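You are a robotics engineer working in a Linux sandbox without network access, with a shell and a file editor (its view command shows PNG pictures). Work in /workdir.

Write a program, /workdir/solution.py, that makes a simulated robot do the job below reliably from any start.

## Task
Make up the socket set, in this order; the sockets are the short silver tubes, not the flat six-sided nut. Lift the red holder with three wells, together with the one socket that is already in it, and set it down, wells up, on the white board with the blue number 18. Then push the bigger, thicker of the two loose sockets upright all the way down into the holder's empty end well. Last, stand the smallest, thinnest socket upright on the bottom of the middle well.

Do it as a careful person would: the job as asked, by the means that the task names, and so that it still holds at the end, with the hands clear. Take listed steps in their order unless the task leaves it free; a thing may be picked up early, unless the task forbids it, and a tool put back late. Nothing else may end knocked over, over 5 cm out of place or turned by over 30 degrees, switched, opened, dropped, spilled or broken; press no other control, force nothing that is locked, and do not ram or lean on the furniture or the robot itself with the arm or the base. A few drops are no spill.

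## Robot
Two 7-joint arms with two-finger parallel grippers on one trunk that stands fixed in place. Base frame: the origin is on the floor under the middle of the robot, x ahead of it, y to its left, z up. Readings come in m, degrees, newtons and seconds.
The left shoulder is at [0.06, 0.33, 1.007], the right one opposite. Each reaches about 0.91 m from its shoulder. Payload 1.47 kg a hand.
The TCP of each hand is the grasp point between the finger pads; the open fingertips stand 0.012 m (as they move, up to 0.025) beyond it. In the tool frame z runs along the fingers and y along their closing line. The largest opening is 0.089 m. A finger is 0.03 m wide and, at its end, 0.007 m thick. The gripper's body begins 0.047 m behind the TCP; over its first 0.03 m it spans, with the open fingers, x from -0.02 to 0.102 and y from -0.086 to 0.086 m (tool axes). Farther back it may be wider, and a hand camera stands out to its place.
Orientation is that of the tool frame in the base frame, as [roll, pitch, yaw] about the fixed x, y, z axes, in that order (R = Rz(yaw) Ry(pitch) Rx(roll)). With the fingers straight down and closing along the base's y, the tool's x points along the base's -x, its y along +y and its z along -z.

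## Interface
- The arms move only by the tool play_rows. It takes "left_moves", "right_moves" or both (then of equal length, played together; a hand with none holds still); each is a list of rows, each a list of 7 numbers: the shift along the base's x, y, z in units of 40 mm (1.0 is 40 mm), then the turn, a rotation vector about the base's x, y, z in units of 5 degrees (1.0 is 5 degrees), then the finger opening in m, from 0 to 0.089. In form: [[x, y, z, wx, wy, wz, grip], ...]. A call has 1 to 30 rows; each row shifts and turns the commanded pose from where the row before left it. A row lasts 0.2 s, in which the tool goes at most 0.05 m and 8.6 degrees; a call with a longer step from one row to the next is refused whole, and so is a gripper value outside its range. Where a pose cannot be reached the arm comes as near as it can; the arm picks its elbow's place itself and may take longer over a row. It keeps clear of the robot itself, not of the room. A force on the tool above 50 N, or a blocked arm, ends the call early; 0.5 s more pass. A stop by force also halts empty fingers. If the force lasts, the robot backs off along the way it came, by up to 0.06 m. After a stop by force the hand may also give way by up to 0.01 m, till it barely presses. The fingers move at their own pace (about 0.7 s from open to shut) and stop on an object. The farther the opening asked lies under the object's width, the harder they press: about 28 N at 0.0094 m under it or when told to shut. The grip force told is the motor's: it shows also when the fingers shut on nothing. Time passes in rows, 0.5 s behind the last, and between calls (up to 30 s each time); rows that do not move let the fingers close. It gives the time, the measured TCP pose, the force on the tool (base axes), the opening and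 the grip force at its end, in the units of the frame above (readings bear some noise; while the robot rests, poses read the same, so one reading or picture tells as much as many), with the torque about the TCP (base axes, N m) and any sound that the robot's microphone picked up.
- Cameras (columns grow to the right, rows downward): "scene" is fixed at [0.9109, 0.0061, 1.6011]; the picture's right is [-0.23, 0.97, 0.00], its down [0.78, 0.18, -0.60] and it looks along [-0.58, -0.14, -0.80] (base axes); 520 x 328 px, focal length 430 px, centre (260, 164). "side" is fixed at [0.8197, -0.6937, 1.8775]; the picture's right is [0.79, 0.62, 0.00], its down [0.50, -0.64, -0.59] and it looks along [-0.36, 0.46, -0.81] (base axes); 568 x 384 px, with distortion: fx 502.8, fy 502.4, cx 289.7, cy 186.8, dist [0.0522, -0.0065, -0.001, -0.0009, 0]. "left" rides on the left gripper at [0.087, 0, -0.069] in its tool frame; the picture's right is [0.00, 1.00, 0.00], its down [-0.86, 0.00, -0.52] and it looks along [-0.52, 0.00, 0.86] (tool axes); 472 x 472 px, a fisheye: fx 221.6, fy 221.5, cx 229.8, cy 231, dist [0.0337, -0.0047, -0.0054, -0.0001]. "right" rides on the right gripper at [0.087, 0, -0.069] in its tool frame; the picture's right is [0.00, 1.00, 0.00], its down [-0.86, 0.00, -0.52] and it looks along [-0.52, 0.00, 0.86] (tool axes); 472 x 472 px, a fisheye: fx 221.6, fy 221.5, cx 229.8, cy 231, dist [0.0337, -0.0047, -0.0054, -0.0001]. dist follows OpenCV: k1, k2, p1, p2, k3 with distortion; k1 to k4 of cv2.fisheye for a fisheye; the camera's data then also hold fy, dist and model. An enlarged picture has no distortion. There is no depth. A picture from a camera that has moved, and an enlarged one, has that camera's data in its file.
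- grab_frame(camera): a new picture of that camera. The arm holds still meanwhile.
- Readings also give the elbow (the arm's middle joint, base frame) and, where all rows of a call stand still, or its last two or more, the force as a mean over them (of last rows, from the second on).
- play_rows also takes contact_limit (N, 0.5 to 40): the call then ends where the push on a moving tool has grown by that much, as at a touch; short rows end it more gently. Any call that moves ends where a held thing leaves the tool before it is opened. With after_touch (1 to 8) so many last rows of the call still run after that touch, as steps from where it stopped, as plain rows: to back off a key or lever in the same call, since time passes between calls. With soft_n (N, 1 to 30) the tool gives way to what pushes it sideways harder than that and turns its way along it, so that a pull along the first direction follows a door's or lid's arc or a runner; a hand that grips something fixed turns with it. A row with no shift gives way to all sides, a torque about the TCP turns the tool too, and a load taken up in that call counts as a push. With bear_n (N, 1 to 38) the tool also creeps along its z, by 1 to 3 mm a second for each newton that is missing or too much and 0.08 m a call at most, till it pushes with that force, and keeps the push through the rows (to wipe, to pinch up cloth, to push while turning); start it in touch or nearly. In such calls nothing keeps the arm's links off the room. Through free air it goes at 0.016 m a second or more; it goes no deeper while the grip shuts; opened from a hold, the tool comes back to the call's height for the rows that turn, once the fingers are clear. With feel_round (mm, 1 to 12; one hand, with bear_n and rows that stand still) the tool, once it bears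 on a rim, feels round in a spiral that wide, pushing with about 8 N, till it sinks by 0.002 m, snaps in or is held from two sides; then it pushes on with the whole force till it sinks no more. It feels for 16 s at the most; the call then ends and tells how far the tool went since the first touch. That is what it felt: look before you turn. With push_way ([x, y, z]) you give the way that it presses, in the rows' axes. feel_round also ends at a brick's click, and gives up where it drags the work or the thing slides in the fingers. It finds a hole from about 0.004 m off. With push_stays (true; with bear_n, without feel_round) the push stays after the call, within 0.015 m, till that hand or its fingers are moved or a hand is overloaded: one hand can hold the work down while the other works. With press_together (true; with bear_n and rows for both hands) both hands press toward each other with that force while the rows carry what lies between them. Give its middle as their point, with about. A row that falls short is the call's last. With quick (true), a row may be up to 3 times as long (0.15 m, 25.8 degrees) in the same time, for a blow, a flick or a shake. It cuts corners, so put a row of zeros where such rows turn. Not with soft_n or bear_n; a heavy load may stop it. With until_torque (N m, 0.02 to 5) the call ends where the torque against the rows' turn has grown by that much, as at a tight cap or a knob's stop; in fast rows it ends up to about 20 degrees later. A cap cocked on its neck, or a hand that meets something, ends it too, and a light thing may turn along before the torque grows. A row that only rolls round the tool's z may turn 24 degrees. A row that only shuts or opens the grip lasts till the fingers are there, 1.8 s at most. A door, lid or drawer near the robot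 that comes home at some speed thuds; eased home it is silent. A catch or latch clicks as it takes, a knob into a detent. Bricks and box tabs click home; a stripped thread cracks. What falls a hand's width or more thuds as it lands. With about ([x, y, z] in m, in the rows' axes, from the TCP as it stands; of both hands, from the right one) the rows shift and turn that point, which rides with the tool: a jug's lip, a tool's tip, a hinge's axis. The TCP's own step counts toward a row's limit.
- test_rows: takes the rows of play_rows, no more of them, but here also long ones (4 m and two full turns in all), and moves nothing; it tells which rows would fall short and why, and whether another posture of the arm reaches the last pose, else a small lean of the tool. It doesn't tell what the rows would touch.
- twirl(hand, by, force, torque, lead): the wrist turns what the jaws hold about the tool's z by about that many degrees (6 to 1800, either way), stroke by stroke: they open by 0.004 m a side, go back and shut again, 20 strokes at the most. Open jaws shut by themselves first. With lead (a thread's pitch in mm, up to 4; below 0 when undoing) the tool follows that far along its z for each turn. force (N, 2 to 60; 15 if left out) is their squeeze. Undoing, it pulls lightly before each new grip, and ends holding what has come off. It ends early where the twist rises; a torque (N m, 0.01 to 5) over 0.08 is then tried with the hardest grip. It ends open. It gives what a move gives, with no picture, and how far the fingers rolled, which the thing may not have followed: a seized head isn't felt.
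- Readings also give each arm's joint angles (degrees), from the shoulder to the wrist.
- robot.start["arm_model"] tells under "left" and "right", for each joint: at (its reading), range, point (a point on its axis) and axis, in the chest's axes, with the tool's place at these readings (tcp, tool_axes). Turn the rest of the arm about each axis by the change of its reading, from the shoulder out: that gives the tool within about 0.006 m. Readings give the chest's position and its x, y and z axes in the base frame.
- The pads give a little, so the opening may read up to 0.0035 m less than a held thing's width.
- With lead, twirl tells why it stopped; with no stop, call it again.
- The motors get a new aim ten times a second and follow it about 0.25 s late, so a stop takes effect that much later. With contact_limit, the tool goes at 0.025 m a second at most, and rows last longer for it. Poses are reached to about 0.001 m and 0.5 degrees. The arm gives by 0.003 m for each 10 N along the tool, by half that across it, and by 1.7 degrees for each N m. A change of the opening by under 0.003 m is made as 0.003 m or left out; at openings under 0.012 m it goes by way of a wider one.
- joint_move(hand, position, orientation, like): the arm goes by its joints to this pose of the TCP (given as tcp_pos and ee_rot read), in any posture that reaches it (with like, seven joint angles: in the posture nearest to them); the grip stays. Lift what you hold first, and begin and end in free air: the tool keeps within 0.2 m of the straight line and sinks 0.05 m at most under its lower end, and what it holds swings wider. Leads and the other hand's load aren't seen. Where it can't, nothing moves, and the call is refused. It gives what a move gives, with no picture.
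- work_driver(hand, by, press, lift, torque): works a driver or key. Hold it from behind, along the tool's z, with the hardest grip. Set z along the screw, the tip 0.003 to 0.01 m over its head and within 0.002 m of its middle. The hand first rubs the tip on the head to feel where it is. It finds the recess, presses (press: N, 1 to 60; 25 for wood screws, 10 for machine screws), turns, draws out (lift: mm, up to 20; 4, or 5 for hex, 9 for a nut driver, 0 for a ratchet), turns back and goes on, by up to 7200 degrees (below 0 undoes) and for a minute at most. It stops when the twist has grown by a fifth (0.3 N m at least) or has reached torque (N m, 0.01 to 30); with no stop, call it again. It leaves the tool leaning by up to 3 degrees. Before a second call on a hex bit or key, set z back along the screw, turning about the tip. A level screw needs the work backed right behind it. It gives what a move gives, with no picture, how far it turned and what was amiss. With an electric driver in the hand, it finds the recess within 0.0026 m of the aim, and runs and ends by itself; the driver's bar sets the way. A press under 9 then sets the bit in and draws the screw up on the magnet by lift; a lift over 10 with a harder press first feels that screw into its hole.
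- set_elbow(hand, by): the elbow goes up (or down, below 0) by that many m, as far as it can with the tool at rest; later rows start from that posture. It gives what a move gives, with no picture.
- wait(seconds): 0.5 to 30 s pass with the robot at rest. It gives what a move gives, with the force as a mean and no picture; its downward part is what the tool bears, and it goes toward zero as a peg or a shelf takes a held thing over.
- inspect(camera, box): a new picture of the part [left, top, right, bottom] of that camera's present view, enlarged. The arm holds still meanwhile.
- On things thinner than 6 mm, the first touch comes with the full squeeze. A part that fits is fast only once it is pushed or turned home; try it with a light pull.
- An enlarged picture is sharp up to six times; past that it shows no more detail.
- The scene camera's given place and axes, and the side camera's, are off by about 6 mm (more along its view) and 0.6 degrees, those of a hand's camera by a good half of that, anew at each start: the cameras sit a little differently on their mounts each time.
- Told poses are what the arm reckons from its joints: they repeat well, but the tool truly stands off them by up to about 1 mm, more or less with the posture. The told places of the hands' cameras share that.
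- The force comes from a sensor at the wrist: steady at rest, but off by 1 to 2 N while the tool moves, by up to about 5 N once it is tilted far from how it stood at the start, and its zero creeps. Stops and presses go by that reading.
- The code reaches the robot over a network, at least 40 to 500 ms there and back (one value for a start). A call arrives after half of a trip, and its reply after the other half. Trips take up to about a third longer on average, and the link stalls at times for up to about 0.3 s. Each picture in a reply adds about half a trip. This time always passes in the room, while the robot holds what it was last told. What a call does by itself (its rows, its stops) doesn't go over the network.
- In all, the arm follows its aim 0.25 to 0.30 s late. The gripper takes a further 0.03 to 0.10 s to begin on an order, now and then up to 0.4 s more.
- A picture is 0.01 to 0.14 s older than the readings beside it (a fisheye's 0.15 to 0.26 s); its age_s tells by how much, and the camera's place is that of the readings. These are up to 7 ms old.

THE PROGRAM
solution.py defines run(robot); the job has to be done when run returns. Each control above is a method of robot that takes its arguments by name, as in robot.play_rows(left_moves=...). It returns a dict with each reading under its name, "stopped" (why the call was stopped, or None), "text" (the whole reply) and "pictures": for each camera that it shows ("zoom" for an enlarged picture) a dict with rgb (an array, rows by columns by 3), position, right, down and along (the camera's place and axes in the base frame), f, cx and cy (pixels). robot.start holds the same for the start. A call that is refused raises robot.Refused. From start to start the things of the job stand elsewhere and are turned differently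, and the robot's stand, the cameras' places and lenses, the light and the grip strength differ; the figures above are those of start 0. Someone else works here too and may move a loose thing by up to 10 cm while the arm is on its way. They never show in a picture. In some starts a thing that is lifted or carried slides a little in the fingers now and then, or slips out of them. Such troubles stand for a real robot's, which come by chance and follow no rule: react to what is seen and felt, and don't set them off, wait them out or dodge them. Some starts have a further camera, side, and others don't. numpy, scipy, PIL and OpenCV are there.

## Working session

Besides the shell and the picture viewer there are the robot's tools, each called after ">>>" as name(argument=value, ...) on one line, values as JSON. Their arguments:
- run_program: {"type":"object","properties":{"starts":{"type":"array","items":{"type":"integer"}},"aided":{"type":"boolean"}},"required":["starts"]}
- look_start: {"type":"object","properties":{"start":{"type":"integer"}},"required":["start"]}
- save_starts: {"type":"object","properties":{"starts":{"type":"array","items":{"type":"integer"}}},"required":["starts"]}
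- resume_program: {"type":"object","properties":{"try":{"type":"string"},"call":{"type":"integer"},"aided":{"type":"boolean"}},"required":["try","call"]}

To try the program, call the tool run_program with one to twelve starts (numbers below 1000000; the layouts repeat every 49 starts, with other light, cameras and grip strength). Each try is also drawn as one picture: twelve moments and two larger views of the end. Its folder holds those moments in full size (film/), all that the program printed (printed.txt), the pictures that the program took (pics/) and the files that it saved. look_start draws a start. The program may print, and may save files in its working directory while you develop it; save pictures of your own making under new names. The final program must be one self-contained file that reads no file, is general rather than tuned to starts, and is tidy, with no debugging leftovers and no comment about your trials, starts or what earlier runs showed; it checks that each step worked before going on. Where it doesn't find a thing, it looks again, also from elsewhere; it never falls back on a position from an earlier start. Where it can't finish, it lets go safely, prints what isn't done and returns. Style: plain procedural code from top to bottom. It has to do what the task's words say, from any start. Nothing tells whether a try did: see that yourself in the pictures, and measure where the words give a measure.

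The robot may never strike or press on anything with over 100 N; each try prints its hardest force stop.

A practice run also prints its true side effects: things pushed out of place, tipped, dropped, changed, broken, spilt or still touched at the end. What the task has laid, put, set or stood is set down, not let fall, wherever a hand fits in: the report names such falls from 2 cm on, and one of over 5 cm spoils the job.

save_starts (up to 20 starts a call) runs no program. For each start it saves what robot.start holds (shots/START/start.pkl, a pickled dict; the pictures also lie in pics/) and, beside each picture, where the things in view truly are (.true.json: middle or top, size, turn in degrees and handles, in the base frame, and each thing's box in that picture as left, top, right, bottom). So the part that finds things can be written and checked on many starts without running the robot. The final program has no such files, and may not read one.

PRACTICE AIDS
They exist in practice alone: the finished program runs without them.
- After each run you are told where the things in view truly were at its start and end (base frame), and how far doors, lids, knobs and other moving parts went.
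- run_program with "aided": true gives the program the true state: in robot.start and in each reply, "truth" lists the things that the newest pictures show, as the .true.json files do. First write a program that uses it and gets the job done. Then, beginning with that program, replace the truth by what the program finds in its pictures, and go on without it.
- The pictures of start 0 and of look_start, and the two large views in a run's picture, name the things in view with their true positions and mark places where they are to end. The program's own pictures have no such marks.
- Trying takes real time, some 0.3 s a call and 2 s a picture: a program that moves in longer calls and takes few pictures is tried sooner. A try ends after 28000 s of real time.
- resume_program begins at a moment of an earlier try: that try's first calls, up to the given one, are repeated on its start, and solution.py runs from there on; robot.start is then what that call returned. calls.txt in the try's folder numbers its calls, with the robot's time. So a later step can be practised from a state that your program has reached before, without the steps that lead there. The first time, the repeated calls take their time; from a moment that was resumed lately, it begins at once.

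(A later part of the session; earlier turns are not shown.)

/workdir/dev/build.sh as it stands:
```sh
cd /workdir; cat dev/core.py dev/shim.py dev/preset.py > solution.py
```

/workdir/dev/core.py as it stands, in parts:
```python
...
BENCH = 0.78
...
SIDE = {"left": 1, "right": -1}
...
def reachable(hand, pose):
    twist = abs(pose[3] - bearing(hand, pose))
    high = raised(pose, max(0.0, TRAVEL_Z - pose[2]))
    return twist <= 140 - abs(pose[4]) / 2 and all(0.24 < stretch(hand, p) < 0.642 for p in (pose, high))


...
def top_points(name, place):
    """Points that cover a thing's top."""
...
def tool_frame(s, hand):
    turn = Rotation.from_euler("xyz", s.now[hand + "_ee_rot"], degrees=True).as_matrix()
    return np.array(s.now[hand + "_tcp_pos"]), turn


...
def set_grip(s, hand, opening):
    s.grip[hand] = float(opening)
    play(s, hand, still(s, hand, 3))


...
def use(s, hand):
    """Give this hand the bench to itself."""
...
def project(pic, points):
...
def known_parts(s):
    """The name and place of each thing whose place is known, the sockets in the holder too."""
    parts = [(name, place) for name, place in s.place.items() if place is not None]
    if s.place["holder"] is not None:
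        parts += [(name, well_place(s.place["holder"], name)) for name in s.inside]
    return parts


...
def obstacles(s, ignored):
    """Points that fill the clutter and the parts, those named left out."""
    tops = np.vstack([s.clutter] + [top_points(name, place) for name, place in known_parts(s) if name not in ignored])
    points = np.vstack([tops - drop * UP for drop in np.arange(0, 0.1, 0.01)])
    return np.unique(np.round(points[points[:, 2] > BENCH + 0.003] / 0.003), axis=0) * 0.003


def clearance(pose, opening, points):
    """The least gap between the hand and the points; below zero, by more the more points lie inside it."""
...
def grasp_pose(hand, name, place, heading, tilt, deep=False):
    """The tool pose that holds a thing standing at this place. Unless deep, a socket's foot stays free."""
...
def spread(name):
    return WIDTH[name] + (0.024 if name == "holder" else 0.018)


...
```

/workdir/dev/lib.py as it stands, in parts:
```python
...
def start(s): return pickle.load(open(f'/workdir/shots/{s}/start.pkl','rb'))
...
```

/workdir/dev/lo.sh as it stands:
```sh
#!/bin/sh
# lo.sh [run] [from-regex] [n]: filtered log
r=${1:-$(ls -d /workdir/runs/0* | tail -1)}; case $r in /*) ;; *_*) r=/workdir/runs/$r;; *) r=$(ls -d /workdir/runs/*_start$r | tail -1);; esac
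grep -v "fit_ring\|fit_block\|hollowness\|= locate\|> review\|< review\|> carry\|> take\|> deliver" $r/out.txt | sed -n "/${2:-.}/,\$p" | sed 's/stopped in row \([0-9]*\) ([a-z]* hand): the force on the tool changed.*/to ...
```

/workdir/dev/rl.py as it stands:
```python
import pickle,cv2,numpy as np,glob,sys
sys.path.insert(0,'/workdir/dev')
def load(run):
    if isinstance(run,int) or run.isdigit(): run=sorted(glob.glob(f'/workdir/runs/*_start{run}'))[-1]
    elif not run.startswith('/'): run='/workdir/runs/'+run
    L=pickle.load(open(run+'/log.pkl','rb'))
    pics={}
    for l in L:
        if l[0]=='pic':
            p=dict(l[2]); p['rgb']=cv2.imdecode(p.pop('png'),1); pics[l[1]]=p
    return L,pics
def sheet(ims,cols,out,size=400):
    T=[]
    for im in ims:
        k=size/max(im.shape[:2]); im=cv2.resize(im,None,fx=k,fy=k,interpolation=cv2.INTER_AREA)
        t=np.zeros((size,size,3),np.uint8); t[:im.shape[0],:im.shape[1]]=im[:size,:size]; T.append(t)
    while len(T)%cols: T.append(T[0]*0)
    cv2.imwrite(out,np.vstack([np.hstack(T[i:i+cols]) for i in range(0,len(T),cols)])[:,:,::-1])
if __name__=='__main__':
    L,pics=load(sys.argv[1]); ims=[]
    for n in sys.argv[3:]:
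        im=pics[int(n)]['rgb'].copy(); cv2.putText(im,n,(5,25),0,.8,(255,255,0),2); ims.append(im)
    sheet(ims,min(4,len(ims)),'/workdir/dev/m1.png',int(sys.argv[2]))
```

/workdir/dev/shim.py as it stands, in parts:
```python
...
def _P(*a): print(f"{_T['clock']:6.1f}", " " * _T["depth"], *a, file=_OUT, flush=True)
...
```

>>> run_program(starts=[10,13,14,17,20,25], aided=true)

```text
start 10: the program ran to its end; ended at 1285 s after 643 calls; force stops 0; side effects: none; picture: runs/018_start10/film.png
truly, at the start (base frame, m): socket holder middle [0.537, 0.175, 0.788], turned 98.0 degrees; number board middle [0.497, -0.096, 0.786], turned -6.0 degrees; socket middle [0.674, -0.03, 0.797], turned -45.0 degrees; near socket well top [0.577, 0.181, 0.783], turned 98.0 degrees; socket middle [0.9, -0.172, 0.797], turned 72.0 degrees; middle socket well top [0.537, 0.175, 0.783], turned 98.0 degrees; socket middle [0.497, 0.169, 0.8], turned 98.0 degrees; nut middle [0.71, -0.18, 0.786], turned -90.0 degrees
truly, at the end (base frame, m): socket holder middle [0.497, -0.095, 0.8], turned 44.0 degrees; number board middle [0.497, -0.096, 0.786], turned -6.0 degrees; socket middle [0.525, -0.124, 0.812], turned 51.0 degrees; near socket well top [0.525, -0.124, 0.795], turned 44.0 degrees; socket middle [0.497, -0.095, 0.812], turned -47.0 degrees; middle socket well top [0.497, -0.095, 0.795], turned 44.0 degrees
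truly, parts that move: crane pump lever turns from 0 (shut) to 40 (open) degrees: -0 at the start, -0 to -0 on the way, -0 at the end; battery tester contact arm turns from 0 (shut) to 100 (open) degrees: 100 at the start, 100 to 100 on the way, 100 at the end; battery tester test button slides from 0 (shut) to 5 (open) mm: -0 at the start, -0 to -0 on the way, -0 at the end
Trouble: stopped in row 15 (right hand): the held thing left the tool
Trouble: stopped in row 15 (right hand): the held thing left the tool
Trouble: row 1 steps farther than a row can
Trouble: row 1 steps farther than a row can
Trouble: row 1 steps farther than a row can
Trouble: row 1 steps farther than a row can
Trouble: row 1 steps farther than a row can
Trouble: row 1 steps farther than a row can
Trouble: the left hand does not get to its pose
The hand could not be parked: the right hand does not get to its pose
The socket set is made up.

start 13: the program ran to its end; ended at 438 s after 191 calls; force stops 0; side effects: none; picture: runs/018_start13/film.png
truly, at the start (base frame, m): socket holder middle [0.673, 0.073, 0.788], turned 93.0 degrees; number board middle [0.437, -0.143, 0.786], turned -100.0 degrees; socket middle [0.383, 0.048, 0.797], turned 118.0 degrees; near socket well top [0.713, 0.075, 0.783], turned 93.0 degrees; socket middle [0.85, -0.081, 0.797], turned 101.0 degrees; middle socket well top [0.673, 0.073, 0.783], turned 93.0 degrees; bolt middle [0.687, -0.358, 0.787], turned 160.0 degrees; nut middle [0.66, -0.18, 0.786], turned -90.0 degrees; torch battery middle [0.74, -0.26, 0.81], turned -90.0 degrees; torch battery middle [0.74, -0.32, 0.81], turned -90.0 degrees; bolt middle [0.687, -0.403, 0.787], turned 160.0 degrees; new spark plug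 middle [0.76, -0.125, 0.829], turned -90.0 degrees; cylinder head middle [0.76, -0.08, 0.799], turned -90.0 degrees; battery tester test button middle [0.867, -0.34, 0.811], slid to -0.0 (shut 0.0, open 0.005); old spark plug middle [0.76, -0.035, 0.829], turned -90.0 degrees; battery tester contact arm middle [0.93, -0.256, 0.9], turned to 100.0 degrees (shut 0.0, open 100.0)
truly, at the end (base frame, m): socket holder middle [0.439, -0.141, 0.8], turned 45.0 degrees; number board middle [0.437, -0.143, 0.786], turned -100.0 degrees; socket middle [0.468, -0.169, 0.812], turned -157.0 degrees; near socket well top [0.468, -0.169, 0.795], turned 45.0 degrees; socket middle [0.85, -0.081, 0.797], turned 101.0 degrees; middle socket well top [0.439, -0.141, 0.795], turned 45.0 degrees; crane boom middle [0.745, 0.713, 1.135], slid to -0.0 (shut 0.0, open 0.09)
truly, parts that move: battery tester test button slides from 0 (shut) to 5 (open) mm: -0 at the start, -0 to -0 on the way, -0 at the end; battery tester contact arm turns from 0 (shut) to 100 (open) degrees: 100 at the start, 100 to 100 on the way, 100 at the end; crane pump lever turns from 0 (shut) to 40 (open) degrees: -0 at the start, -0 to -0 on the way, -0 at the end; crane boom slides from 0 (shut) to 90 (open) mm: -0 at the start, -0 to -0 on the way, -0 at the end
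Trouble: no hand can take the small
Trouble: no hand can take the small
Trouble: no hand can take the small
Trouble: no hand can take the small
Trouble: no hand can take the small
Trouble: no hand can take the small
Trouble: no hand can take the small
Trouble: no hand can take the small
Trouble: no hand can take the small
Trouble: no hand can take the small
Trouble: no hand can take the small
Trouble: no hand can take the small
Trouble: no hand can take the small
Trouble: no hand can take the small
Trouble: no hand can take the small
Trouble: no hand can take the small
Trouble: no hand can take the small
Trouble: no hand can take the small
Trouble: no hand can take the small
Trouble: no hand can take the small
Trouble: no hand can take the small
Trouble: no hand can take the small
Trouble: no hand can take the small
Trouble: no hand can take the small
Trouble: no hand can take the small
Trouble: no hand can take the small
Trouble: no hand can take the small
Trouble: no hand can take the small
Trouble: no hand can take the small
Trouble: no hand can take the small
Trouble: no hand can take the small
Trouble: no hand can take the small
Trouble: no hand can take the small
Trouble: no hand can take the small
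Trouble: no hand can take the small
Trouble: no hand can take the small
Trouble: no hand can take the small
Trouble: no hand can take the small
Trouble: no hand can take the small
Trouble: no hand can take the small
Trouble: no hand can take the small
Trouble: no hand can take the small
Trouble: no hand can take the small
Trouble: no hand can take the small
Trouble: no hand can take the small
Trouble: no hand can take the small
Trouble: no hand can take the small
Trouble: no hand can take the small
Trouble: no hand can take the small
Trouble: no hand can take the small
Trouble: no hand can take the small
Trouble: no hand can take the small
Trouble: no hand can take the small
Trouble: no hand can take the small
Trouble: no hand can take the small
Trouble: no hand can take the small
Trouble: no hand can take the small
Trouble: no hand can take the small
Trouble: no hand can take the small
Trouble: no hand can take the small
Trouble: no hand can take the small
Trouble: no hand can take the small
Trouble: no hand can take the small
Trouble: no hand can take the small
Trouble: no hand can take the small
Trouble: no hand can take the small
Not done: standing the small socket in the middle well; the last check

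start 14: the program ran to its end; ended at 1481 s after 1068 calls; force stops 0; side effects: none; picture: runs/018_start14/film.png
truly, at the start (base frame, m): socket holder middle [0.415, 0.156, 0.788], turned 22.0 degrees; number board middle [0.432, -0.248, 0.786], turned 92.0 degrees; socket middle [0.317, 0.107, 0.797], turned 80.0 degrees; near socket well top [0.43, 0.119, 0.783], turned 22.0 degrees; socket middle [0.763, 0.102, 0.797], turned 58.0 degrees; middle socket well top [0.415, 0.156, 0.783], turned 22.0 degrees; socket middle [0.4, 0.193, 0.8], turned 22.0 degrees; old spark plug middle [0.66, 0.115, 0.829], turned -90.0 degrees; nut middle [0.56, -0.03, 0.786], turned -90.0 degrees; bolt middle [0.587, -0.208, 0.787], turned 160.0 degrees; torch battery middle [0.64, -0.11, 0.81], turned -90.0 degrees; bolt middle [0.587, -0.253, 0.787], turned 160.0 degrees; torch battery middle [0.64, -0.17, 0.81], turned -90.0 degrees; cylinder head middle [0.66, 0.07, 0.799], turned -90.0 degrees; new spark plug middle [0.66, 0.025, 0.829], turned -90.0 degrees
truly, at the end (base frame, m): socket holder middle [0.432, -0.251, 0.8], turned -75.0 degrees; number board middle [0.432, -0.248, 0.786], turned 92.0 degrees; socket middle [0.409, -0.034, 0.793], turned 40.0 degrees; near socket well top [0.394, -0.261, 0.795], turned -75.0 degrees; socket middle [0.763, 0.102, 0.797], turned 58.0 degrees; middle socket well top [0.432, -0.251, 0.795], turned -75.0 degrees; crane boom middle [0.645, 0.863, 1.135], slid to -0.0 (shut 0.0, open 0.09); bearing packer lever middle [0.698, -0.625, 0.876], turned to -0.0 degrees (shut 0.0, open 14.0)
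truly, parts that move: bearing packer lever turns from 0 (shut) to 14 (open) degrees: -0 at the start, -0 to -0 on the way, -0 at the end; battery tester contact arm turns from 0 (shut) to 100 (open) degrees: 100 at the start, 100 to 100 on the way, 100 at the end; battery tester test button slides from 0 (shut) to 5 (open) mm: -0 at the start, -0 to -0 on the way, -0 at the end; crane boom slides from 0 (shut) to 90 (open) mm: -0 at the start, -0 to -0 on the way, -0 at the end; crane pump lever turns from 0 (shut) to 40 (open) degrees: -0 at the start, -0 to -0 on the way, -0 at the end; bearing packer lid turns from 0 (shut) to 100 (open) degrees: -0 at the start, -0 to -0 on the way, -0 at the end
o its pose
Trouble: the left hand does not get to its pose
Trouble: the left hand does not get to its pose
Trouble: the left hand does not get to its pose
Trouble: the left hand does not get to its pose
Trouble: the left hand does not get to its pose
Trouble: the left hand does not get to its pose
Trouble: the left hand does not get to its pose
Trouble: the left hand does not get to its pose
Trouble: the left hand does not get to its pose
Trouble: the left hand does not get to its pose
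Trouble: the left hand does not get to its pose
Trouble: the left hand does not get to its pose
Trouble: the left hand does not get to its pose
Trouble: the left hand does not get to its pose
Trouble: the left hand does not get to its pose
Trouble: the left hand does not get to its pose
Trouble: the left hand does not get to its pose
Trouble: the left hand does not get to its pose
Trouble: the left hand does not get to its pose
Trouble: the left hand does not get to its pose
Trouble: the left hand does not get to its pose
Trouble: the left hand does not get to its pose
Trouble: the left hand does not get to its pose
Trouble: the left hand does not get to its pose
Trouble: the left hand does not get to its pose
Trouble: the left hand does not get to its pose
Trouble: the left hand does not get to its pose
Trouble: the left hand does not get to its pose
Trouble: the left hand does not get to its pose
Trouble: the left hand does not get to its pose
Trouble: the left hand does not get to its pose
Trouble: the left hand does not get to its pose
Trouble: the left hand does not get to its pose
Trouble: the left hand does not get to its pose
Trouble: the left hand does not get to its pose
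Trouble: the left hand does not get to its pose
Trouble: the left hand does not get to its pose
Trouble: the left hand does not get to its pose
Trouble: the left hand does not get to its pose
Trouble: the left hand does not get to its pose
Trouble: the left hand does not get to its pose
Trouble: the left hand does not get to its pose
Trouble: the left hand does not get to its pose
Trouble: the left hand does not get to its pose
Trouble: the left hand does not get to its pose
Trouble: the left hand does not get to its pose
Trouble: the left hand does not get to its pose
Trouble: the left hand does not get to its pose
The hand could not be parked: the left hand does not get to its pose
Not done: pushing the big socket down in the end well; standing the small socket in the middle well; the last check

start 17: the program ran to its end; ended at 1850 s after 1023 calls; force stops 0; side effects: none; picture: runs/018_start17/film.png
truly, at the start (base frame, m): socket holder middle [0.652, 0.126, 0.788], turned 38.0 degrees; number board middle [0.456, -0.316, 0.786], turned 25.0 degrees; socket middle [0.494, 0.134, 0.797], turned -85.0 degrees; near socket well top [0.677, 0.094, 0.783], turned 38.0 degrees; socket middle [0.856, -0.119, 0.797], turned 20.0 degrees; middle socket well top [0.652, 0.126, 0.783], turned 38.0 degrees; socket middle [0.628, 0.157, 0.8], turned 38.0 degrees; nut middle [0.66, -0.18, 0.786], turned -90.0 degrees; bolt middle [0.687, -0.358, 0.787], turned 160.0 degrees; torch battery middle [0.74, -0.26, 0.81], turned -90.0 degrees; new spark plug middle [0.76, -0.125, 0.829], turned -90.0 degrees; torch battery middle [0.74, -0.32, 0.81], turned -90.0 degrees; bolt middle [0.687, -0.403, 0.787], turned 160.0 degrees; cylinder head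 middle [0.76, -0.08, 0.799], turned -90.0 degrees; old spark plug middle [0.76, -0.035, 0.829], turned -90.0 degrees
truly, at the end (base frame, m): socket holder middle [0.455, -0.315, 0.8], turned 90.0 degrees; number board middle [0.456, -0.316, 0.786], turned 25.0 degrees; socket middle [0.495, -0.315, 0.812], turned -28.0 degrees; near socket well top [0.495, -0.315, 0.795], turned 90.0 degrees; socket middle [0.862, -0.157, 0.789], turned 9.0 degrees; middle socket well top [0.455, -0.315, 0.795], turned 90.0 degrees; crane boom middle [0.745, 0.713, 1.135], slid to -0.0 (shut 0.0, open 0.09); socket middle [0.415, -0.316, 0.812], turned 90.0 degrees
truly, parts that move: crane pump lever turns from 0 (shut) to 40 (open) degrees: -0 at the start, -0 to -0 on the way, -0 at the end; battery tester contact arm turns from 0 (shut) to 100 (open) degrees: 100 at the start, 100 to 100 on the way, 100 at the end; crane boom slides from 0 (shut) to 90 (open) mm: -0 at the start, -0 to -0 on the way, -0 at the end; battery tester test button slides from 0 (shut) to 5 (open) mm: -0 at the start, -0 to -0 on the way, -0 at the end
Trouble: stopped in row 13 (right hand): the held thing left the tool
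Trouble: stopped in row 7 (left hand): the held thing left the tool
Trouble: stopped in row 7 (right hand): the held thing left the tool
Trouble: no hand can stand up the small socket
Trouble: no hand can stand up the small socket
Trouble: no hand can stand up the small socket
Trouble: no hand can stand up the small socket
Trouble: no hand can stand up the small socket
Trouble: no hand can stand up the small socket
Trouble: no hand can stand up the small socket
Trouble: no hand can stand up the small socket
Trouble: no hand can stand up the small socket
Trouble: no hand can stand up the small socket
Trouble: no hand can stand up the small socket
Trouble: no hand can stand up the small socket
Not done: standing the small socket in the middle well; the last check

start 20: the program ran to its end; ended at 951 s after 464 calls; force stops 0; side effects: none; picture: runs/018_start20/film.png
truly, at the start (base frame, m): socket holder middle [0.654, 0.232, 0.788], turned 56.0 degrees; number board middle [0.56, -0.174, 0.786], turned 22.0 degrees; socket middle [0.539, 0.124, 0.797], turned 43.0 degrees; near socket well top [0.687, 0.209, 0.783], turned 56.0 degrees; socket middle [0.775, 0.175, 0.797], turned 82.0 degrees; middle socket well top [0.654, 0.232, 0.783], turned 56.0 degrees; coiled vacuum hose middle [0.489, 0.706, 0.69], turned -78.0 degrees; nut middle [0.71, -0.13, 0.786], turned -90.0 degrees; workshop vacuum switch middle [0.152, 0.789, 0.628], turned to 0.0 degrees (shut 0.0, open 90.0); torch battery middle [0.79, -0.21, 0.81], turned -90.0 degrees; bolt middle [0.737, -0.308, 0.787], turned 160.0 degrees; new spark plug middle [0.81, -0.075, 0.829], turned -90.0 degrees; torch battery middle [0.79, -0.27, 0.81], turned -90.0 degrees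; old spark plug middle [0.81, 0.015, 0.829], turned -90.0 degrees; bolt middle [0.737, -0.353, 0.787], turned 160.0 degrees; cylinder head middle [0.81, -0.03, 0.799], turned -90.0 degrees
truly, at the end (base frame, m): socket holder middle [0.566, -0.174, 0.8], turned 45.0 degrees; number board middle [0.56, -0.174, 0.786], turned 22.0 degrees; socket middle [0.595, -0.202, 0.812], turned 135.0 degrees; near socket well top [0.595, -0.202, 0.795], turned 45.0 degrees; socket middle [0.566, -0.173, 0.813], turned -138.0 degrees; middle socket well top [0.566, -0.174, 0.795], turned 45.0 degrees
truly, parts that move: workshop vacuum switch turns from 0 (shut) to 90 (open) degrees: 0 at the start, 0 to 0 on the way, 0 at the end; crane pump lever turns from 0 (shut) to 40 (open) degrees: -0 at the start, -0 to -0 on the way, -0 at the end; battery tester contact arm turns from 0 (shut) to 100 (open) degrees: 100 at the start, 100 to 100 on the way, 100 at the end; battery tester test button slides from 0 (shut) to 5 (open) mm: -0 at the start, -0 to -0 on the way, -0 at the end
Trouble: stopped in row 10 (right hand): the held thing left the tool
Trouble: stopped in row 10 (right hand): the held thing left the tool
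Trouble: the left hand does not get to its pose
Trouble: the left hand does not get to its pose
Trouble: the left hand does not get to its pose
Trouble: the left hand does not get to its pose
Trouble: the left hand does not get to its pose
Trouble: the left hand does not get to its pose
Trouble: stopped in row 6 (right hand): the held thing left the tool
Trouble: the left hand does not get to its pose
The socket set is made up.

start 25: the program ran to its end; ended at 403 s after 202 calls; force stops 0; side effects: table socket tipped; table socket was pushed out of place; picture: runs/018_start25/film.png
truly, at the start (base frame, m): socket holder middle [0.387, 0.226, 0.788], turned -112.0 degrees; number board middle [0.448, -0.149, 0.786], turned 90.0 degrees; socket middle [0.362, 0.106, 0.797], turned -72.0 degrees; near socket well top [0.35, 0.241, 0.783], turned -112.0 degrees; socket middle [0.82, 0.012, 0.797], turned -64.0 degrees; middle socket well top [0.387, 0.226, 0.783], turned -112.0 degrees; socket middle [0.424, 0.211, 0.8], turned -112.0 degrees; nut middle [0.61, -0.08, 0.786], turned -90.0 degrees; new spark plug middle [0.71, -0.025, 0.829], turned -90.0 degrees; torch battery middle [0.69, -0.16, 0.81], turned -90.0 degrees; old spark plug middle [0.71, 0.065, 0.829], turned -90.0 degrees; cylinder head middle [0.71, 0.02, 0.799], turned -90.0 degrees; bolt middle [0.637, -0.258, 0.787], turned 160.0 degrees; torch battery middle [0.69, -0.22, 0.81], turned -90.0 degrees; bolt middle [0.637, -0.303, 0.787], turned 160.0 degrees; crane pump lever middle [0.59, 0.463, 0.635], turned to -0.0 degrees (shut 0.0, open 40.0)
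truly, at the end (base frame, m): socket holder middle [0.406, 0.085, 0.809], turned -121.0 degrees; number board middle [0.448, -0.149, 0.786], turned 90.0 degrees; socket middle [0.36, 0.107, 0.797], turned -73.0 degrees; near socket well top [0.373, 0.105, 0.818], turned -121.0 degrees; socket middle [0.82, 0.012, 0.797], turned -64.0 degrees; middle socket well top [0.405, 0.086, 0.804], turned -121.0 degrees; crane boom middle [0.695, 0.813, 1.135], slid to -0.0 (shut 0.0, open 0.09)
truly, parts that move: crane pump lever turns from 0 (shut) to 40 (open) degrees: -0 at the start, -0 to -0 on the way, -0 at the end; battery tester contact arm turns from 0 (shut) to 100 (open) degrees: 100 at the start, 100 to 100 on the way, 100 at the end; crane boom slides from 0 (shut) to 90 (open) mm: -0 at the start, -0 to -0 on the way, -0 at the end; battery tester test button slides from 0 (shut) to 5 (open) mm: -0 at the start, -0 to -0 on the way, -0 at the end
der
Trouble: no hand can take the holder
Trouble: no hand can take the holder
Trouble: no hand can take the holder
Trouble: no hand can take the holder
Trouble: no hand can take the holder
Trouble: no hand can take the holder
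Trouble: no hand can take the holder
Trouble: no hand can take the holder
Trouble: no hand can take the holder
Trouble: no hand can take the holder
Trouble: no hand can take the holder
Trouble: no hand can take the holder
Trouble: no hand can take the holder
Trouble: no hand can take the holder
Trouble: no hand can take the holder
Trouble: no hand can take the holder
Trouble: no hand can take the holder
Trouble: no hand can take the holder
Trouble: no hand can take the holder
Trouble: no hand can take the holder
Trouble: no hand can take the holder
Trouble: no hand can take the holder
Trouble: no hand can take the holder
Trouble: no hand can take the holder
Trouble: no hand can take the holder
Trouble: no hand can take the holder
Trouble: no hand can take the holder
Trouble: no hand can take the holder
Trouble: no hand can take the holder
Trouble: no hand can take the holder
Trouble: no hand can take the holder
Trouble: no hand can take the holder
Trouble: no hand can take the holder
Trouble: no hand can take the holder
Trouble: no hand can take the holder
Trouble: no hand can take the holder
Trouble: no hand can take the holder
Trouble: no hand can take the holder
Trouble: no hand can take the holder
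Trouble: no hand can take the holder
Trouble: no hand can take the holder
Trouble: no hand can take the holder
Trouble: no hand can take the holder
Trouble: no hand can take the holder
Trouble: no hand can take the holder
Trouble: no hand can take the holder
Trouble: no hand can take the holder
Trouble: no hand can take the holder
Trouble: no hand can take the holder
Trouble: no hand can take the holder
Trouble: no hand can take the holder
Trouble: no hand can take the holder
Trouble: no hand can take the holder
Trouble: no hand can take the holder
Trouble: no hand can take the holder
Trouble: no hand can take the holder
Trouble: no hand can take the holder
Trouble: no hand can take the holder
Trouble: no hand can take the holder
Trouble: no hand can take the holder
Trouble: no hand can take the holder
Trouble: no hand can take the holder
Trouble: no hand can take the holder
Not done: setting the holder with its socket on the board; pushing the big socket down in the end well; standing the small socket in the middle well; the last check
```

```bash
cd /workdir; python dev/audit.py 018
```

```text
018_start10 surveys 7 holder:r,8,0,D holder:l,8.088,0,D big:r,30,0,D big:r,30,0,D big:r,10,0,D small:r,40,45,R small:r,10,0,D | ring bi161:0.17 se74:0.35 se74:0.46 | block ho74:0.41 ho142:0.41 bo154:0.44 | press ['0.8539'] | j3 129 | rim 0 early ['606'] lean ['43.51']
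      754.2        #367 left None [0.5317, -0.2311, 0.8389] F [-0.3, -0.2, -0.5] w 0.0264  ['left hand out of reach, approached as far as the arm can: row 7
      758.2     #370 left None [0.5284, -0.2293, 0.839] F [0.1, 0.0, -0.8] w 0.0264  ['left hand out of reach, approached as far as the arm can: row 5 (row 
      762.3     #373 left None [0.5261, -0.2259, 0.8385] F [-0.4, 0.0, -0.4] w 0.0257  ['left hand out of reach, approached as far as the arm can: row 5 (ro
018_start13 surveys 1 holder:l,4,0,D big:r,50,0,D | ring bi116:0.65 se77:0.75 bi70:0.81 | block ho80:0.47 bo92:0.5 ho77:0.5 | press ['0.8538'] | j3 112 | rim 0 early [] lean []
018_start14 surveys 67 holder:r,472,0,D big:r,60,0,D big:r,50,0,D | ring bi96:0.75 bi70:0.81 se30:0.88 | block bo89:0.62 ho88:0.66 bo82:0.67 | press [] | j3 101 | rim 0 early [] lean []
      489.8    #243 left None [0.5113, 0.0953, 0.9693] F [-0.4, 0.8, -0.2] w 0.0888  ['left hand out of reach, approached as far as the arm can: row 3 (row 
      490.8    #244 left None [0.5124, 0.0945, 0.9683] F [-0.7, 0.4, 0.0] w 0.0888  ['left hand out of reach, approached as far as the arm can: row 1 (row 1
      491.7    #245 left None [0.5127, 0.0935, 0.9684] F [-0.7, 0.5, 0.2] w 0.0888  ['left hand out of reach, approached as far as the arm can: row 1 (row 1
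018_start17 surveys 15 holder:l,308,0,R holder:r,-40.97,0,D big:r,50,0,D big:r,30,0,D small:r,60,45,R | ring se296:0.69 se111:0.75 biH267:0.83 | block ho80:0.44 ho96:0.44 ho99:0.44 | press ['0.8539'] | j3 129 | rim 0 early ['308'] lean ['60']
018_start20 surveys 5 holder:l,328,5,D big:r,40,0,D big:r,40,0,D big:r,40,0,D big:r,40,0,D small:l,30,10,D small:r,30,0,D | ring biH395:0.58 smH453:0.73 bi326:0.79 | block ho452:0.44 ho460:0.44 bo86:0.47 | press ['0.8537'] | j3 141 | rim 0 early [] lean ['10']
      520.6        #240 left None [0.4566, -0.0066, 0.8434] F [0.3, -0.9, -0.9] w 0.0262  ['left hand out of reach, approached as far as the arm can: row 17
      521.6        #241 left None [0.4564, -0.0067, 0.8431] F [0.4, 0.1, -0.7] w 0.0262  ['left hand out of reach, approached as far as the arm can: row 1 (
      522.6        #242 left None [0.4564, -0.0067, 0.843] F [0.5, 0.1, -0.9] w 0.0262  ['left hand out of reach, approached as far as the arm can: row 1 (r
018_start25 surveys 2 holder:l,336,0,D | ring se36:0.88 se30:0.96 se34:0.96 | block ho77:0.5 ho80:0.77 | press [] | j3 113 | rim 0 early [] lean []
```

```bash
cd /workdir
cat >> dev/shim.py <<'E'
import builtins as _b
_SAID = set()
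def print(*a, **k):
    if "file" not in k:
        _P("PRINT", *a)
        if str(a) in _SAID: return
        _SAID.add(str(a))
    _b.print(*a, **k)
E
dev/lo.sh 018_start14 . 400 | grep -v "places\|find_bumps\|look_around" | awk '$1>255 && $1<493' | cut -c1-230 | head -50; cd dev; python - <<'E'
import rl
L,_=rl.load('018_start14')
for l in L:
    if l[0]=='move' and l[2]=='left' and 195<l[1]<245:
        q=l[3]; print(l[1],q['left_tcp_pos'],q['left_ee_rot'],[round(x) for x in q['left_joint angles']],q['left_elbow'][2])
E
```

```text
 294.6 STEP after call 153 ['seated']
 294.6 = plan_grasp(big) -> (right, 50, 0, True) 
 331.9 #158 right 4 [0.3312, 0.0401, 0.8225] F [-0.8, -0.1, 0.2] w 0.0448 
 335.4 < take -> True 
 338.3 #162 right None [0.3615, -0.11, 0.8481] F [-1.0, 0.0, 0.0] w 0.0 stopped in row 11 (right hand): the held thing left the tool; the commanded pose is now th 
 338.3 > recover(1)
 339.8 > let_go()
 341.6 STEP after call 164 ['seated']
 341.6 > retrieve(big)
 341.6 > survey()
 356.0 truth ('socket', 0.026) ([0.365, -0.095, 0.793], 19.0, 90)
 412.4 > examine(big, [0.3650 -0.0957 0.7950])
 450.2 = fit_tube(pics, big, [0.3650 -0.0957 0.7950]) -> (0.3707, [0.3650 -0.0948 0.7923], [0.3230 -0.9463 0.0123]) 
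 450.2 > stand_up(big, [0.3650 -0.0948 0.7923], [0.3230 -0.9463 0.0123])
 450.2 = plan_rest(left, big, 59.29, 0, [0.3650 -0.0948 0.7923]) -> (0.3526, -42.77, [0.4600 -0.0400 0.7800 -42.8]) 
 450.2 = plan_righting(big, [0.3650 -0.0948 0.7923], [0.3230 -0.9463 0.0123]) -> (left, -71.15, 59.29, False, [0.3687 -0.1055 0.8122 -71.2 -30.0]) 
 461.8 #227 left 4 [0.3695, -0.1058, 0.8121] F [-0.6, 0.0, 0.8] w 0.0433 
 466.5 > rest(59.29)
 466.5 = plan_rest(left, big, 59.29, 0, [0.3688 -0.1052 0.8344 -71.3 -30.1]) -> (0.3601, -42.77, [0.4600 -0.0400 0.7800 -42.8]) 
 471.2 #231 left None [0.4258, -0.0458, 0.8451] F [-0.8, 1.2, -0.1] w 0.0 stopped in row 17 (left hand): the held thing left the tool; the commanded pose is now the 
 471.2 > recover(1)
 472.8 > let_go()
 475.1 STEP after call 233 ['seated']
 475.1 > retrieve(big)
 475.1 > survey()
 482.0 truth ('socket', 0.026) ([0.409, -0.034, 0.793], 40.0, 90)
 489.8 #243 left None [0.5113, 0.0953, 0.9693] F [-0.4, 0.8, -0.2] w 0.0888 ['left hand out of reach, approached as far as the arm can: row 3 (row 3: joint 6, 7 at its end (1 is at the shoulder); shor
 490.8 #244 left None [0.5124, 0.0945, 0.9683] F [-0.7, 0.4, 0.0] w 0.0888 ['left hand out of reach, approached as far as the arm can: row 1 (row 1: joint 6, 7 at its end (1 is at the shoulder); short
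 491.7 #245 left None [0.5127, 0.0935, 0.9684] F [-0.7, 0.5, 0.2] w 0.0888 ['left hand out of reach, approached as far as the arm can: row 1 (row 1: joint 6, 7 at its end (1 is at the shoulder); short
 491.7 > recover(1)
219 [0.4602, 0.25, 1.1] [-179.7, 0.3, 0.1] [-39, -18, 41, 108, 12, 86, 1] 1.2971
220 [0.4032, 0.039, 0.9502] [179.8, -0.1, -54.4] [-26, -6, 64, 123, 7, 60, -20] 1.301
222 [0.379, -0.1139, 0.9497] [-179.9, -0.1, -54.3] [5, 26, 59, 100, -24, 68, 16] 1.258
224 [0.3683, -0.1064, 0.9301] [-179.9, 30.2, -71.2] [34, 51, 47, 59, -34, 112, 2] 1.164
225 [0.3681, -0.1053, 0.8619] [179.9, 29.7, -71.3] [30, 54, 48, 68, -36, 103, 5] 1.152
226 [0.3693, -0.1054, 0.8529] [-179.9, 30.1, -70.7] [30, 55, 48, 68, -36, 103, 5] 1.147
227 [0.3695, -0.1058, 0.8121] [-179.9, 30.1, -70.7] [31, 57, 46, 70, -37, 98, 6] 1.1339
228 [0.3685, -0.1058, 0.8122] [-179.9, 30.1, -71.2] [31, 57, 46, 70, -38, 98, 6] 1.135
229 [0.3685, -0.1057, 0.8122] [-179.9, 30.1, -71.2] [31, 57, 46, 70, -38, 98, 6] 1.135
230 [0.3688, -0.1052, 0.8344] [179.6, 30.1, -71.5] [31, 56, 46, 69, -36, 101, 5] 1.1429
231 [0.4258, -0.0458, 0.8451] [179.9, -38.6, -49.6] [6, 18, 31, 126, -127, -2, 110] 1.271
232 [0.4262, -0.0461, 0.8447] [-180.0, -38.5, -49.5] [6, 18, 30, 126, -126, -2, 110] 1.2711
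233 [0.4258, -0.0457, 0.9306] [179.9, -38.6, -49.5] [76, 11, -42, 117, -136, -22, 130] 1.287
234 [0.4259, -0.0458, 0.9304] [-180.0, -38.5, -49.5] [76, 11, -42, 117, -136, -22, 130] 1.287
235 [0.3095, 0.0754, 0.9695] [179.8, -0.2, 0.1] [110, 49, -101, 113, -132, -83, 176] 1.208
237 [0.3603, 0.1299, 0.9702] [-179.8, 0.0, -0.3] [98, 46, -98, 111, -134, -81, 166] 1.2178
239 [0.4201, 0.0951, 0.97] [179.9, 0.1, 0.2] [82, 51, -88, 93, -129, -87, 171] 1.189
241 [0.47, 0.1551, 0.9702] [179.9, 0.1, 0.2] [68, 52, -85, 88, -129, -87, 163] 1.1849
243 [0.5113, 0.0953, 0.9693] [-179.9, -0.3, -0.2] [57, 60, -80, 62, -121, -95, 176] 1.145
244 [0.5124, 0.0945, 0.9683] [-180.0, -0.4, -0.3] [57, 60, -79, 62, -121, -95, 176] 1.145
```

```bash
cd /workdir; F="places\|find_bumps\|look_around\|plan_rest\|let_go\|recover\|STEP\|retrieve\|socket holder\|number board\|0.025)"; echo == 10; dev/lo.sh 018_start10 . 600 | grep -v "$F" | awk '$1>725 && $1<775' | cut -c1-170 | head -12;  echo == 17; dev/lo.sh 018_start17 . 600 | grep -v "$F" | awk '$1>590 && $1<760' | grep -A14 "plan_grasp(small" | cut -c1-170; echo == 20;  dev/lo.sh 018_start20 . 600 | grep -v "$F" | awk '$1>495 && $1<523' | cut -c1-190 | head -8; echo == 25; dev/lo.sh 018_start25 . 600 | grep  "left the\|truth" | tail -4 | cut -c1-130; grep -m2 -h "" runs/011*/printed.txt | cut -c1-600; cd dev; python - <<'E'
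import rl,numpy as np
for run,h,a,b in(('018_start10','left',360,368),('018_start20','left',234,241),('018_start10','right',636,650)):
  L,_=rl.load(run); print(run)
  for l in L:
    if l[0]=='move' and l[2]==h and a<l[1]<b:
        q=l[3]; print(l[1],np.round(q[h+'_tcp_pos'],2),np.round(q[h+'_ee_rot']),[round(x) for x in q[h+'_joint angles']])
import lib
m=lib.start(0)['arm_model']['left']; print({k:(v if k!='joints' else [j['range'] for j in v]) for k,v in m.items()} if isinstance(m,dict) else m)
E
```

```text
== 10
 746.8 #363 left 4 [0.5322, -0.2305, 0.8118] F [-0.2, -0.2, -0.4] w 0.0427 
 751.7 > rest(60)
 754.2 #367 left None [0.5317, -0.2311, 0.8389] F [-0.3, -0.2, -0.5] w 0.0264 ['left hand out of reach, approached as far as the arm can: row 7 (row 7: the arm is stretch
 756.0 > rest(60)
 758.2 #370 left None [0.5284, -0.2293, 0.839] F [0.1, 0.0, -0.8] w 0.0264 ['left hand out of reach, approached as far as the arm can: row 5 (row 5: the arm is stretched;
 760.3 > rest(60)
 762.3 #373 left None [0.5261, -0.2259, 0.8385] F [-0.4, 0.0, -0.4] w 0.0257 ['left hand out of reach, approached as far as the arm can: row 5 (row 5: the arm is stretche
 766.1 > survey()
== 17
 624.8 = plan_grasp(small) -> (right, 60, 45, False) 
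 633.6 truth ('socket', 0.026) ([0.495, -0.315, 0.812], -28.0, 0)
 639.0 #308 right 4 [0.848, -0.1342, 0.8209] F [0.2, 0.1, 0.5] w 0.0372 touch
 642.1 < take -> True 
 642.1 > rest(45)
 644.4 #312 right None [0.8297, -0.1358, 0.9019] F [0.6, 0.2, -0.8] w 0.0 stopped in row 7 (right hand): the held thing left the tool; the commanded pose is now the 
 647.3 > survey()
 664.0 truth ('socket', 0.018) ([0.862, -0.157, 0.789], 9.0, 90)
 716.9 > examine(small, [0.8633 -0.1506 0.7880])
 747.5 = fit_tube(pics, small, [0.8633 -0.1506 0.7880]) -> (0.344, [0.8617 -0.1571 0.7887], [0.1418 -0.9893 0.0334]) 
 747.5 > stand_up(small, [0.8617 -0.1571 0.7887], [0.1418 -0.9893 0.0334])
 750.1 > survey()
== 20
 496.9 = fit_tube(pics, big, [0.5199 0.0641 0.7985]) -> (0.2914, [0.5220 0.0633 0.7914], [-0.7044 0.7098 0.0084]) 
 496.9 > stand_up(big, [0.5220 0.0633 0.7914], [-0.7044 0.7098 0.0084])
 496.9 = plan_righting(big, [0.5220 0.0633 0.7914], [-0.7044 0.7098 0.0084]) -> (left, 314.8, -29.52, False, [0.5108 0.0746 0.8097 -45.2 60.0]) 
 510.7 #236 left 4 [0.511, 0.075, 0.8093] F [0.5, -1.4, 0.1] w 0.0427 
 515.7 > rest(-29.52)
 520.6 #240 left None [0.4566, -0.0066, 0.8434] F [0.3, -0.9, -0.9] w 0.0262 ['left hand out of reach, approached as far as the arm can: row 17 (row 17: joint 1 at its end (1 is at the shoul
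 521.6 #241 left None [0.4564, -0.0067, 0.8431] F [0.4, 0.1, -0.7] w 0.0262 ['left hand out of reach, approached as far as the arm can: row 1 (row 1: joint 1 at its end (1 is at the shoulder
 522.6 #242 left None [0.4564, -0.0067, 0.843] F [0.5, 0.1, -0.9] w 0.0262 ['left hand out of reach, approached as far as the arm can: row 1 (row 1: joint 1 at its end (1 is at the shoulder)
== 25
 197.7 #83 left None [0.4284, 0.0161, 0.8537] F [0.2, 0.4, 0.2] w 0.0 stopped in row 16 (left hand): the held thing left the tool;
 205.4 truth ('socket holder', 0.04) ([0.406, 0.085, 0.809], -121.0, 21)
 205.4 truth ('socket', 0.026) ([0.36, 0.107, 0.797], -73.0, 0)
 205.4 truth ('socket', 0.025) ([0.501, 0.019, 0.793], -112.0, 90)
018_start10
361 [ 0.53 -0.23  0.86] [ 180.   30. -161.] [41, 65, 43, 49, -70, 80, -82]
362 [ 0.53 -0.23  0.85] [-180.   30. -161.] [40, 64, 43, 51, -70, 79, -81]
363 [ 0.53 -0.23  0.81] [-180.   30. -161.] [40, 67, 41, 52, -71, 75, -79]
364 [ 0.53 -0.23  0.81] [ 180.   30. -161.] [40, 68, 41, 52, -70, 76, -79]
365 [ 0.53 -0.23  0.81] [ 180.   30. -161.] [40, 68, 41, 52, -70, 76, -79]
366 [ 0.53 -0.23  0.83] [ 180.   30. -161.] [40, 66, 42, 51, -69, 77, -80]
367 [ 0.53 -0.23  0.84] [-180.   23. -150.] [50, 77, 41, 22, -63, 88, -84]
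018_start20
235 [0.51 0.08 0.85] [180. -60. -45.] [140, -47, -117, 152, -2, -45, -49]
236 [0.51 0.08 0.81] [180. -60. -45.] [145, -56, -124, 149, -5, -50, -53]
237 [0.51 0.07 0.81] [180. -60. -45.] [146, -56, -124, 149, -4, -50, -53]
238 [0.51 0.07 0.81] [180. -60. -45.] [146, -56, -124, 149, -4, -50, -53]
239 [0.51 0.07 0.83] [-179.  -60.  -46.] [144, -51, -120, 151, -2, -48, -51]
240 [ 0.46 -0.01  0.84] [180.  25. -41.] [175, -76, -93, 78, -62, 110, 35]
018_start10
639 [ 0.5  -0.1   0.93] [180.   0. -46.] [-2, 52, 64, 72, 135, -82, -77]
640 [ 0.46 -0.25  1.1 ] [-180.   -0.   -0.] [-32, 31, 73, 74, 150, -94, -144]
641 [ 0.38 -0.52  1.14] [-180.    0.  -29.] [-56, 13, 32, 74, 173, -95, -175]
642 [ 0.37 -0.53  1.14] [180.  -0. -30.] [-57, 13, 32, 74, 173, -95, -176]
643 [ 0.37 -0.53  1.14] [-180.   -0.  -31.] [-57, 13, 32, 74, 173, -95, -176]
{'at': [39.74, -11.01, -13.16, 122.74, -2.66, 68.02, -152.09], 'range': [[-175.0, 175.0], [-116.0, 118.0], [-175.0, 175.0], [-3.0, 181.0], [-175.0, 175.0], [-95.0, 178.0], [-175.0, 175.0]], 'point': [[0.06, 0.33, 0.0], [0.06, 0.33, 0.0], [0.017, 0.3658, 0.2876], [0.0632, 0.3429, 0.2974], [0.3714, 0.1843, 0.2409], [0.3714, 0.1843, 0.2409], [0.4386, 0.1488, 0.1439]], 'axis': [[0.0, 0.0, -1.0], [0.6393, 0.7689, 0.0], [0.1469, -0.1221, -0.9816], [0.4508, 0.8916, -0.0435], [-0.82, 0.4328, 0.3744], [0.4666, 0.8845, -0.0005], [0.0003, 0.0004, 1.0]], 'slides': [False, False, False, False, False, False, False], 'tcp': [0.4385, 0.1488, -0.0059], 'tool_axes': [[-1.0, -0.0017, 0.0003], [-0.0017, 1.0, -0.0004], [-0.0003, -0.0004, -1.0]]}
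```

```bash
cd /workdir/dev; ls ../runs/011*/; grep -rh -m3 "row\|Row" ../runs/011*/printed.txt | cut -c1-400 | head -3; cat > off.py <<'E'
import pickle,numpy as np,cv2,core
from core import *
np.set_printoptions(precision=3,suppress=True,linewidth=180)
def state(run,call=None):
    S=pickle.load(open(f'/workdir/runs/{run}/states.pkl','rb')); k=max(S) if call is None else call
    return SimpleNamespace(**S[k])
def show(s,out='m1.png',paths=(),box=(0.25,1.05,-0.5,0.42)):
    k=1000; im=np.full((int((box[1]-box[0])*k),int((box[3]-box[2])*k),3),40,np.uint8)
    px=lambda p:(int((box[3]-p[1])*k),int((box[1]-p[0])*k))
    for p in s.bench.data[::20]: cv2.circle(im,px(p),1,(80,80,80),-1)
    pts=np.vstack([s.clutter]+[top_points(n,p) for n,p in known_parts(s)])
    for p in pts[np.argsort(pts[:,2])]:
        c=cv2.applyColorMap(np.uint8([[min(255,(p[2]-BENCH)/.12*255)]]),cv2.COLORMAP_JET)[0,0]; cv2.circle(im,px(p),2,[int(x) for x in c],-1)
    for path in paths:
        for p in path: cv2.circle(im,px(p),2,(255,255,255),-1)
    if out: cv2.imwrite(out,im)
    return im
E
python - <<'E'
from off import *
s=state('018_start13'); show(s); pl=s.place['small']; pts=obstacles(s,('small',))
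for hand in SIDE:
  for tilt in (35,40,45,50,55,60):
    r=[(round(clearance(p,spread('small'),pts)*1000),h) for h in range(-90,100,10) for p in [grasp_pose(hand,'small',pl,h,tilt,True)] if reachable(hand,p)]
    print(hand,tilt,' '.join(f'{h}:{c}' for c,h in r))
E
```

```text
calls.txt
film
film.png
log.pkl
out.txt
pics
printed.txt
solution.py
left 35 
left 40 
left 45 
left 50 -30:-300 -20:-337
left 55 -40:-309 -30:-372 -20:-424 -10:-472
left 60 -50:-293 -40:-399 -30:-491 -20:-577 -10:-633
right 35 -10:-130 0:-142 10:-138 20:-138 30:-128 40:-109 50:-85
right 40 -20:-199 -10:-208 0:-225 10:-211 20:-202 30:-177 40:-145 50:-107
right 45 -20:-265 -10:-280 0:-288 10:-278 20:-260 30:-227 40:-181 50:-133 60:-83
right 50 -30:-300 -20:-337 -10:-361 0:-372 10:-351 20:-329 30:-280 40:-221 50:-156 60:-98
right 55 -30:-372 -20:-424 -10:-472 0:-479 10:-456 20:-406 30:-343 40:-265 50:-184 60:-113
right 60 -30:-491 -20:-577 -10:-633 0:-660 10:-617 20:-538 30:-442 40:-344 50:-238 60:-139
```

View /workdir/dev/m1.png

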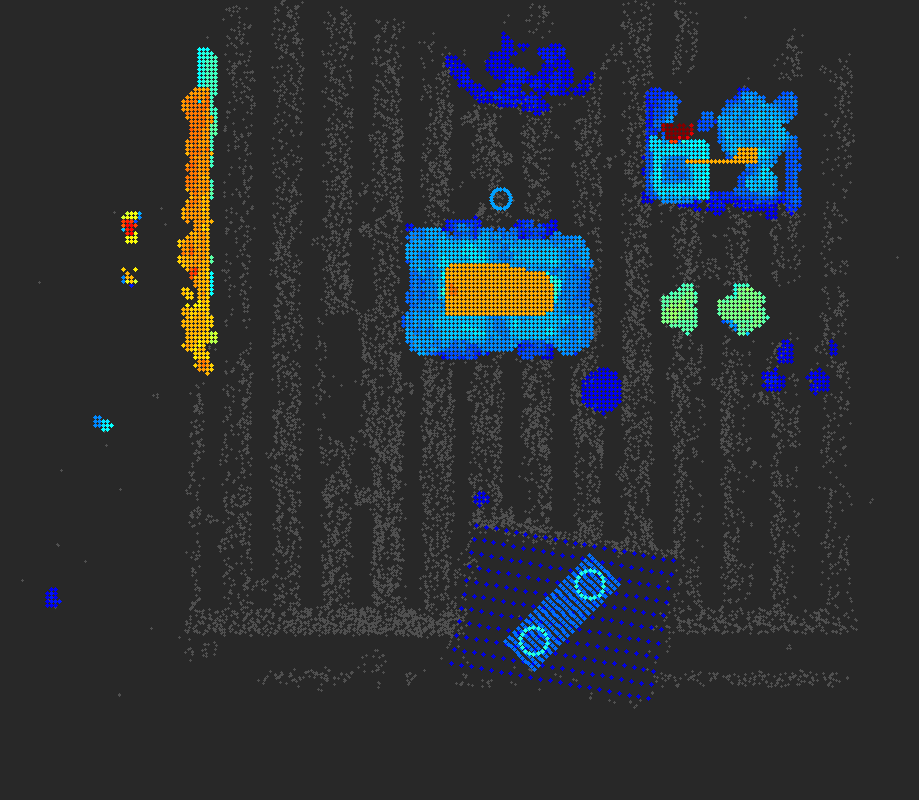

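```bash
cd /workdir/dev; cat > preset.py <<'E'
def next_step(s):
    r = s.robot; use(s, "right"); set_grip(s, "right", 0.035)
    lens = r.start["pictures"]["scene"]; a, d, ri = (np.array(lens[k]) for k in ("along", "down", "right"))
    P = np.array(lens["position"]) + 0.68 * a + 0.08 * d
    _b.print(P, s.now["right_joint angles"])
    q = r.test_rows(right_moves=[[0, 0, -2, 0, 0, 0, .03], [12, 0, 0, 0, 0, 0, .03], [-12, 0, 0, 0, 0, 0, .03]]); _b.print({k: v for k, v in q.items() if k != "pictures"})
    q = r.test_rows(right_moves=[[0, 0, -2, 0, 0, 0, .03], [0, 2, 0, 0, 0, 5, .03]]); _b.print({k: v for k, v in q.items() if k != "pictures"})
    for x in (ri, a):
        T = np.column_stack([x, np.cross(d, x), d]); T = Rotation.from_matrix(T)
        s.now = r.joint_move(hand="right", position=P.tolist(), orientation=T.as_euler("xyz", degrees=True).tolist())
        _b.print(s.now["right_joint angles"], s.now["clock"])
        c = project(lens, P - 0.11 * d)
        p = r.inspect(camera="scene", box=[int(c[0] - 95), int(c[1] - 95), int(c[0] + 95), int(c[1] + 95)])["pictures"]["zoom"]
        _LOG.append(("shape", p, tool_frame(s, "right")))
    s.now = r.joint_move(hand="right", position=[0.42, -0.2, 1.1], orientation=[180, 0, 0], like=[-20, -15, 0, 110, 0, 85, -20])
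    _b.print(s.now["text"][:700])
    return True
E
sh build.sh
```

```text
(no output)
```

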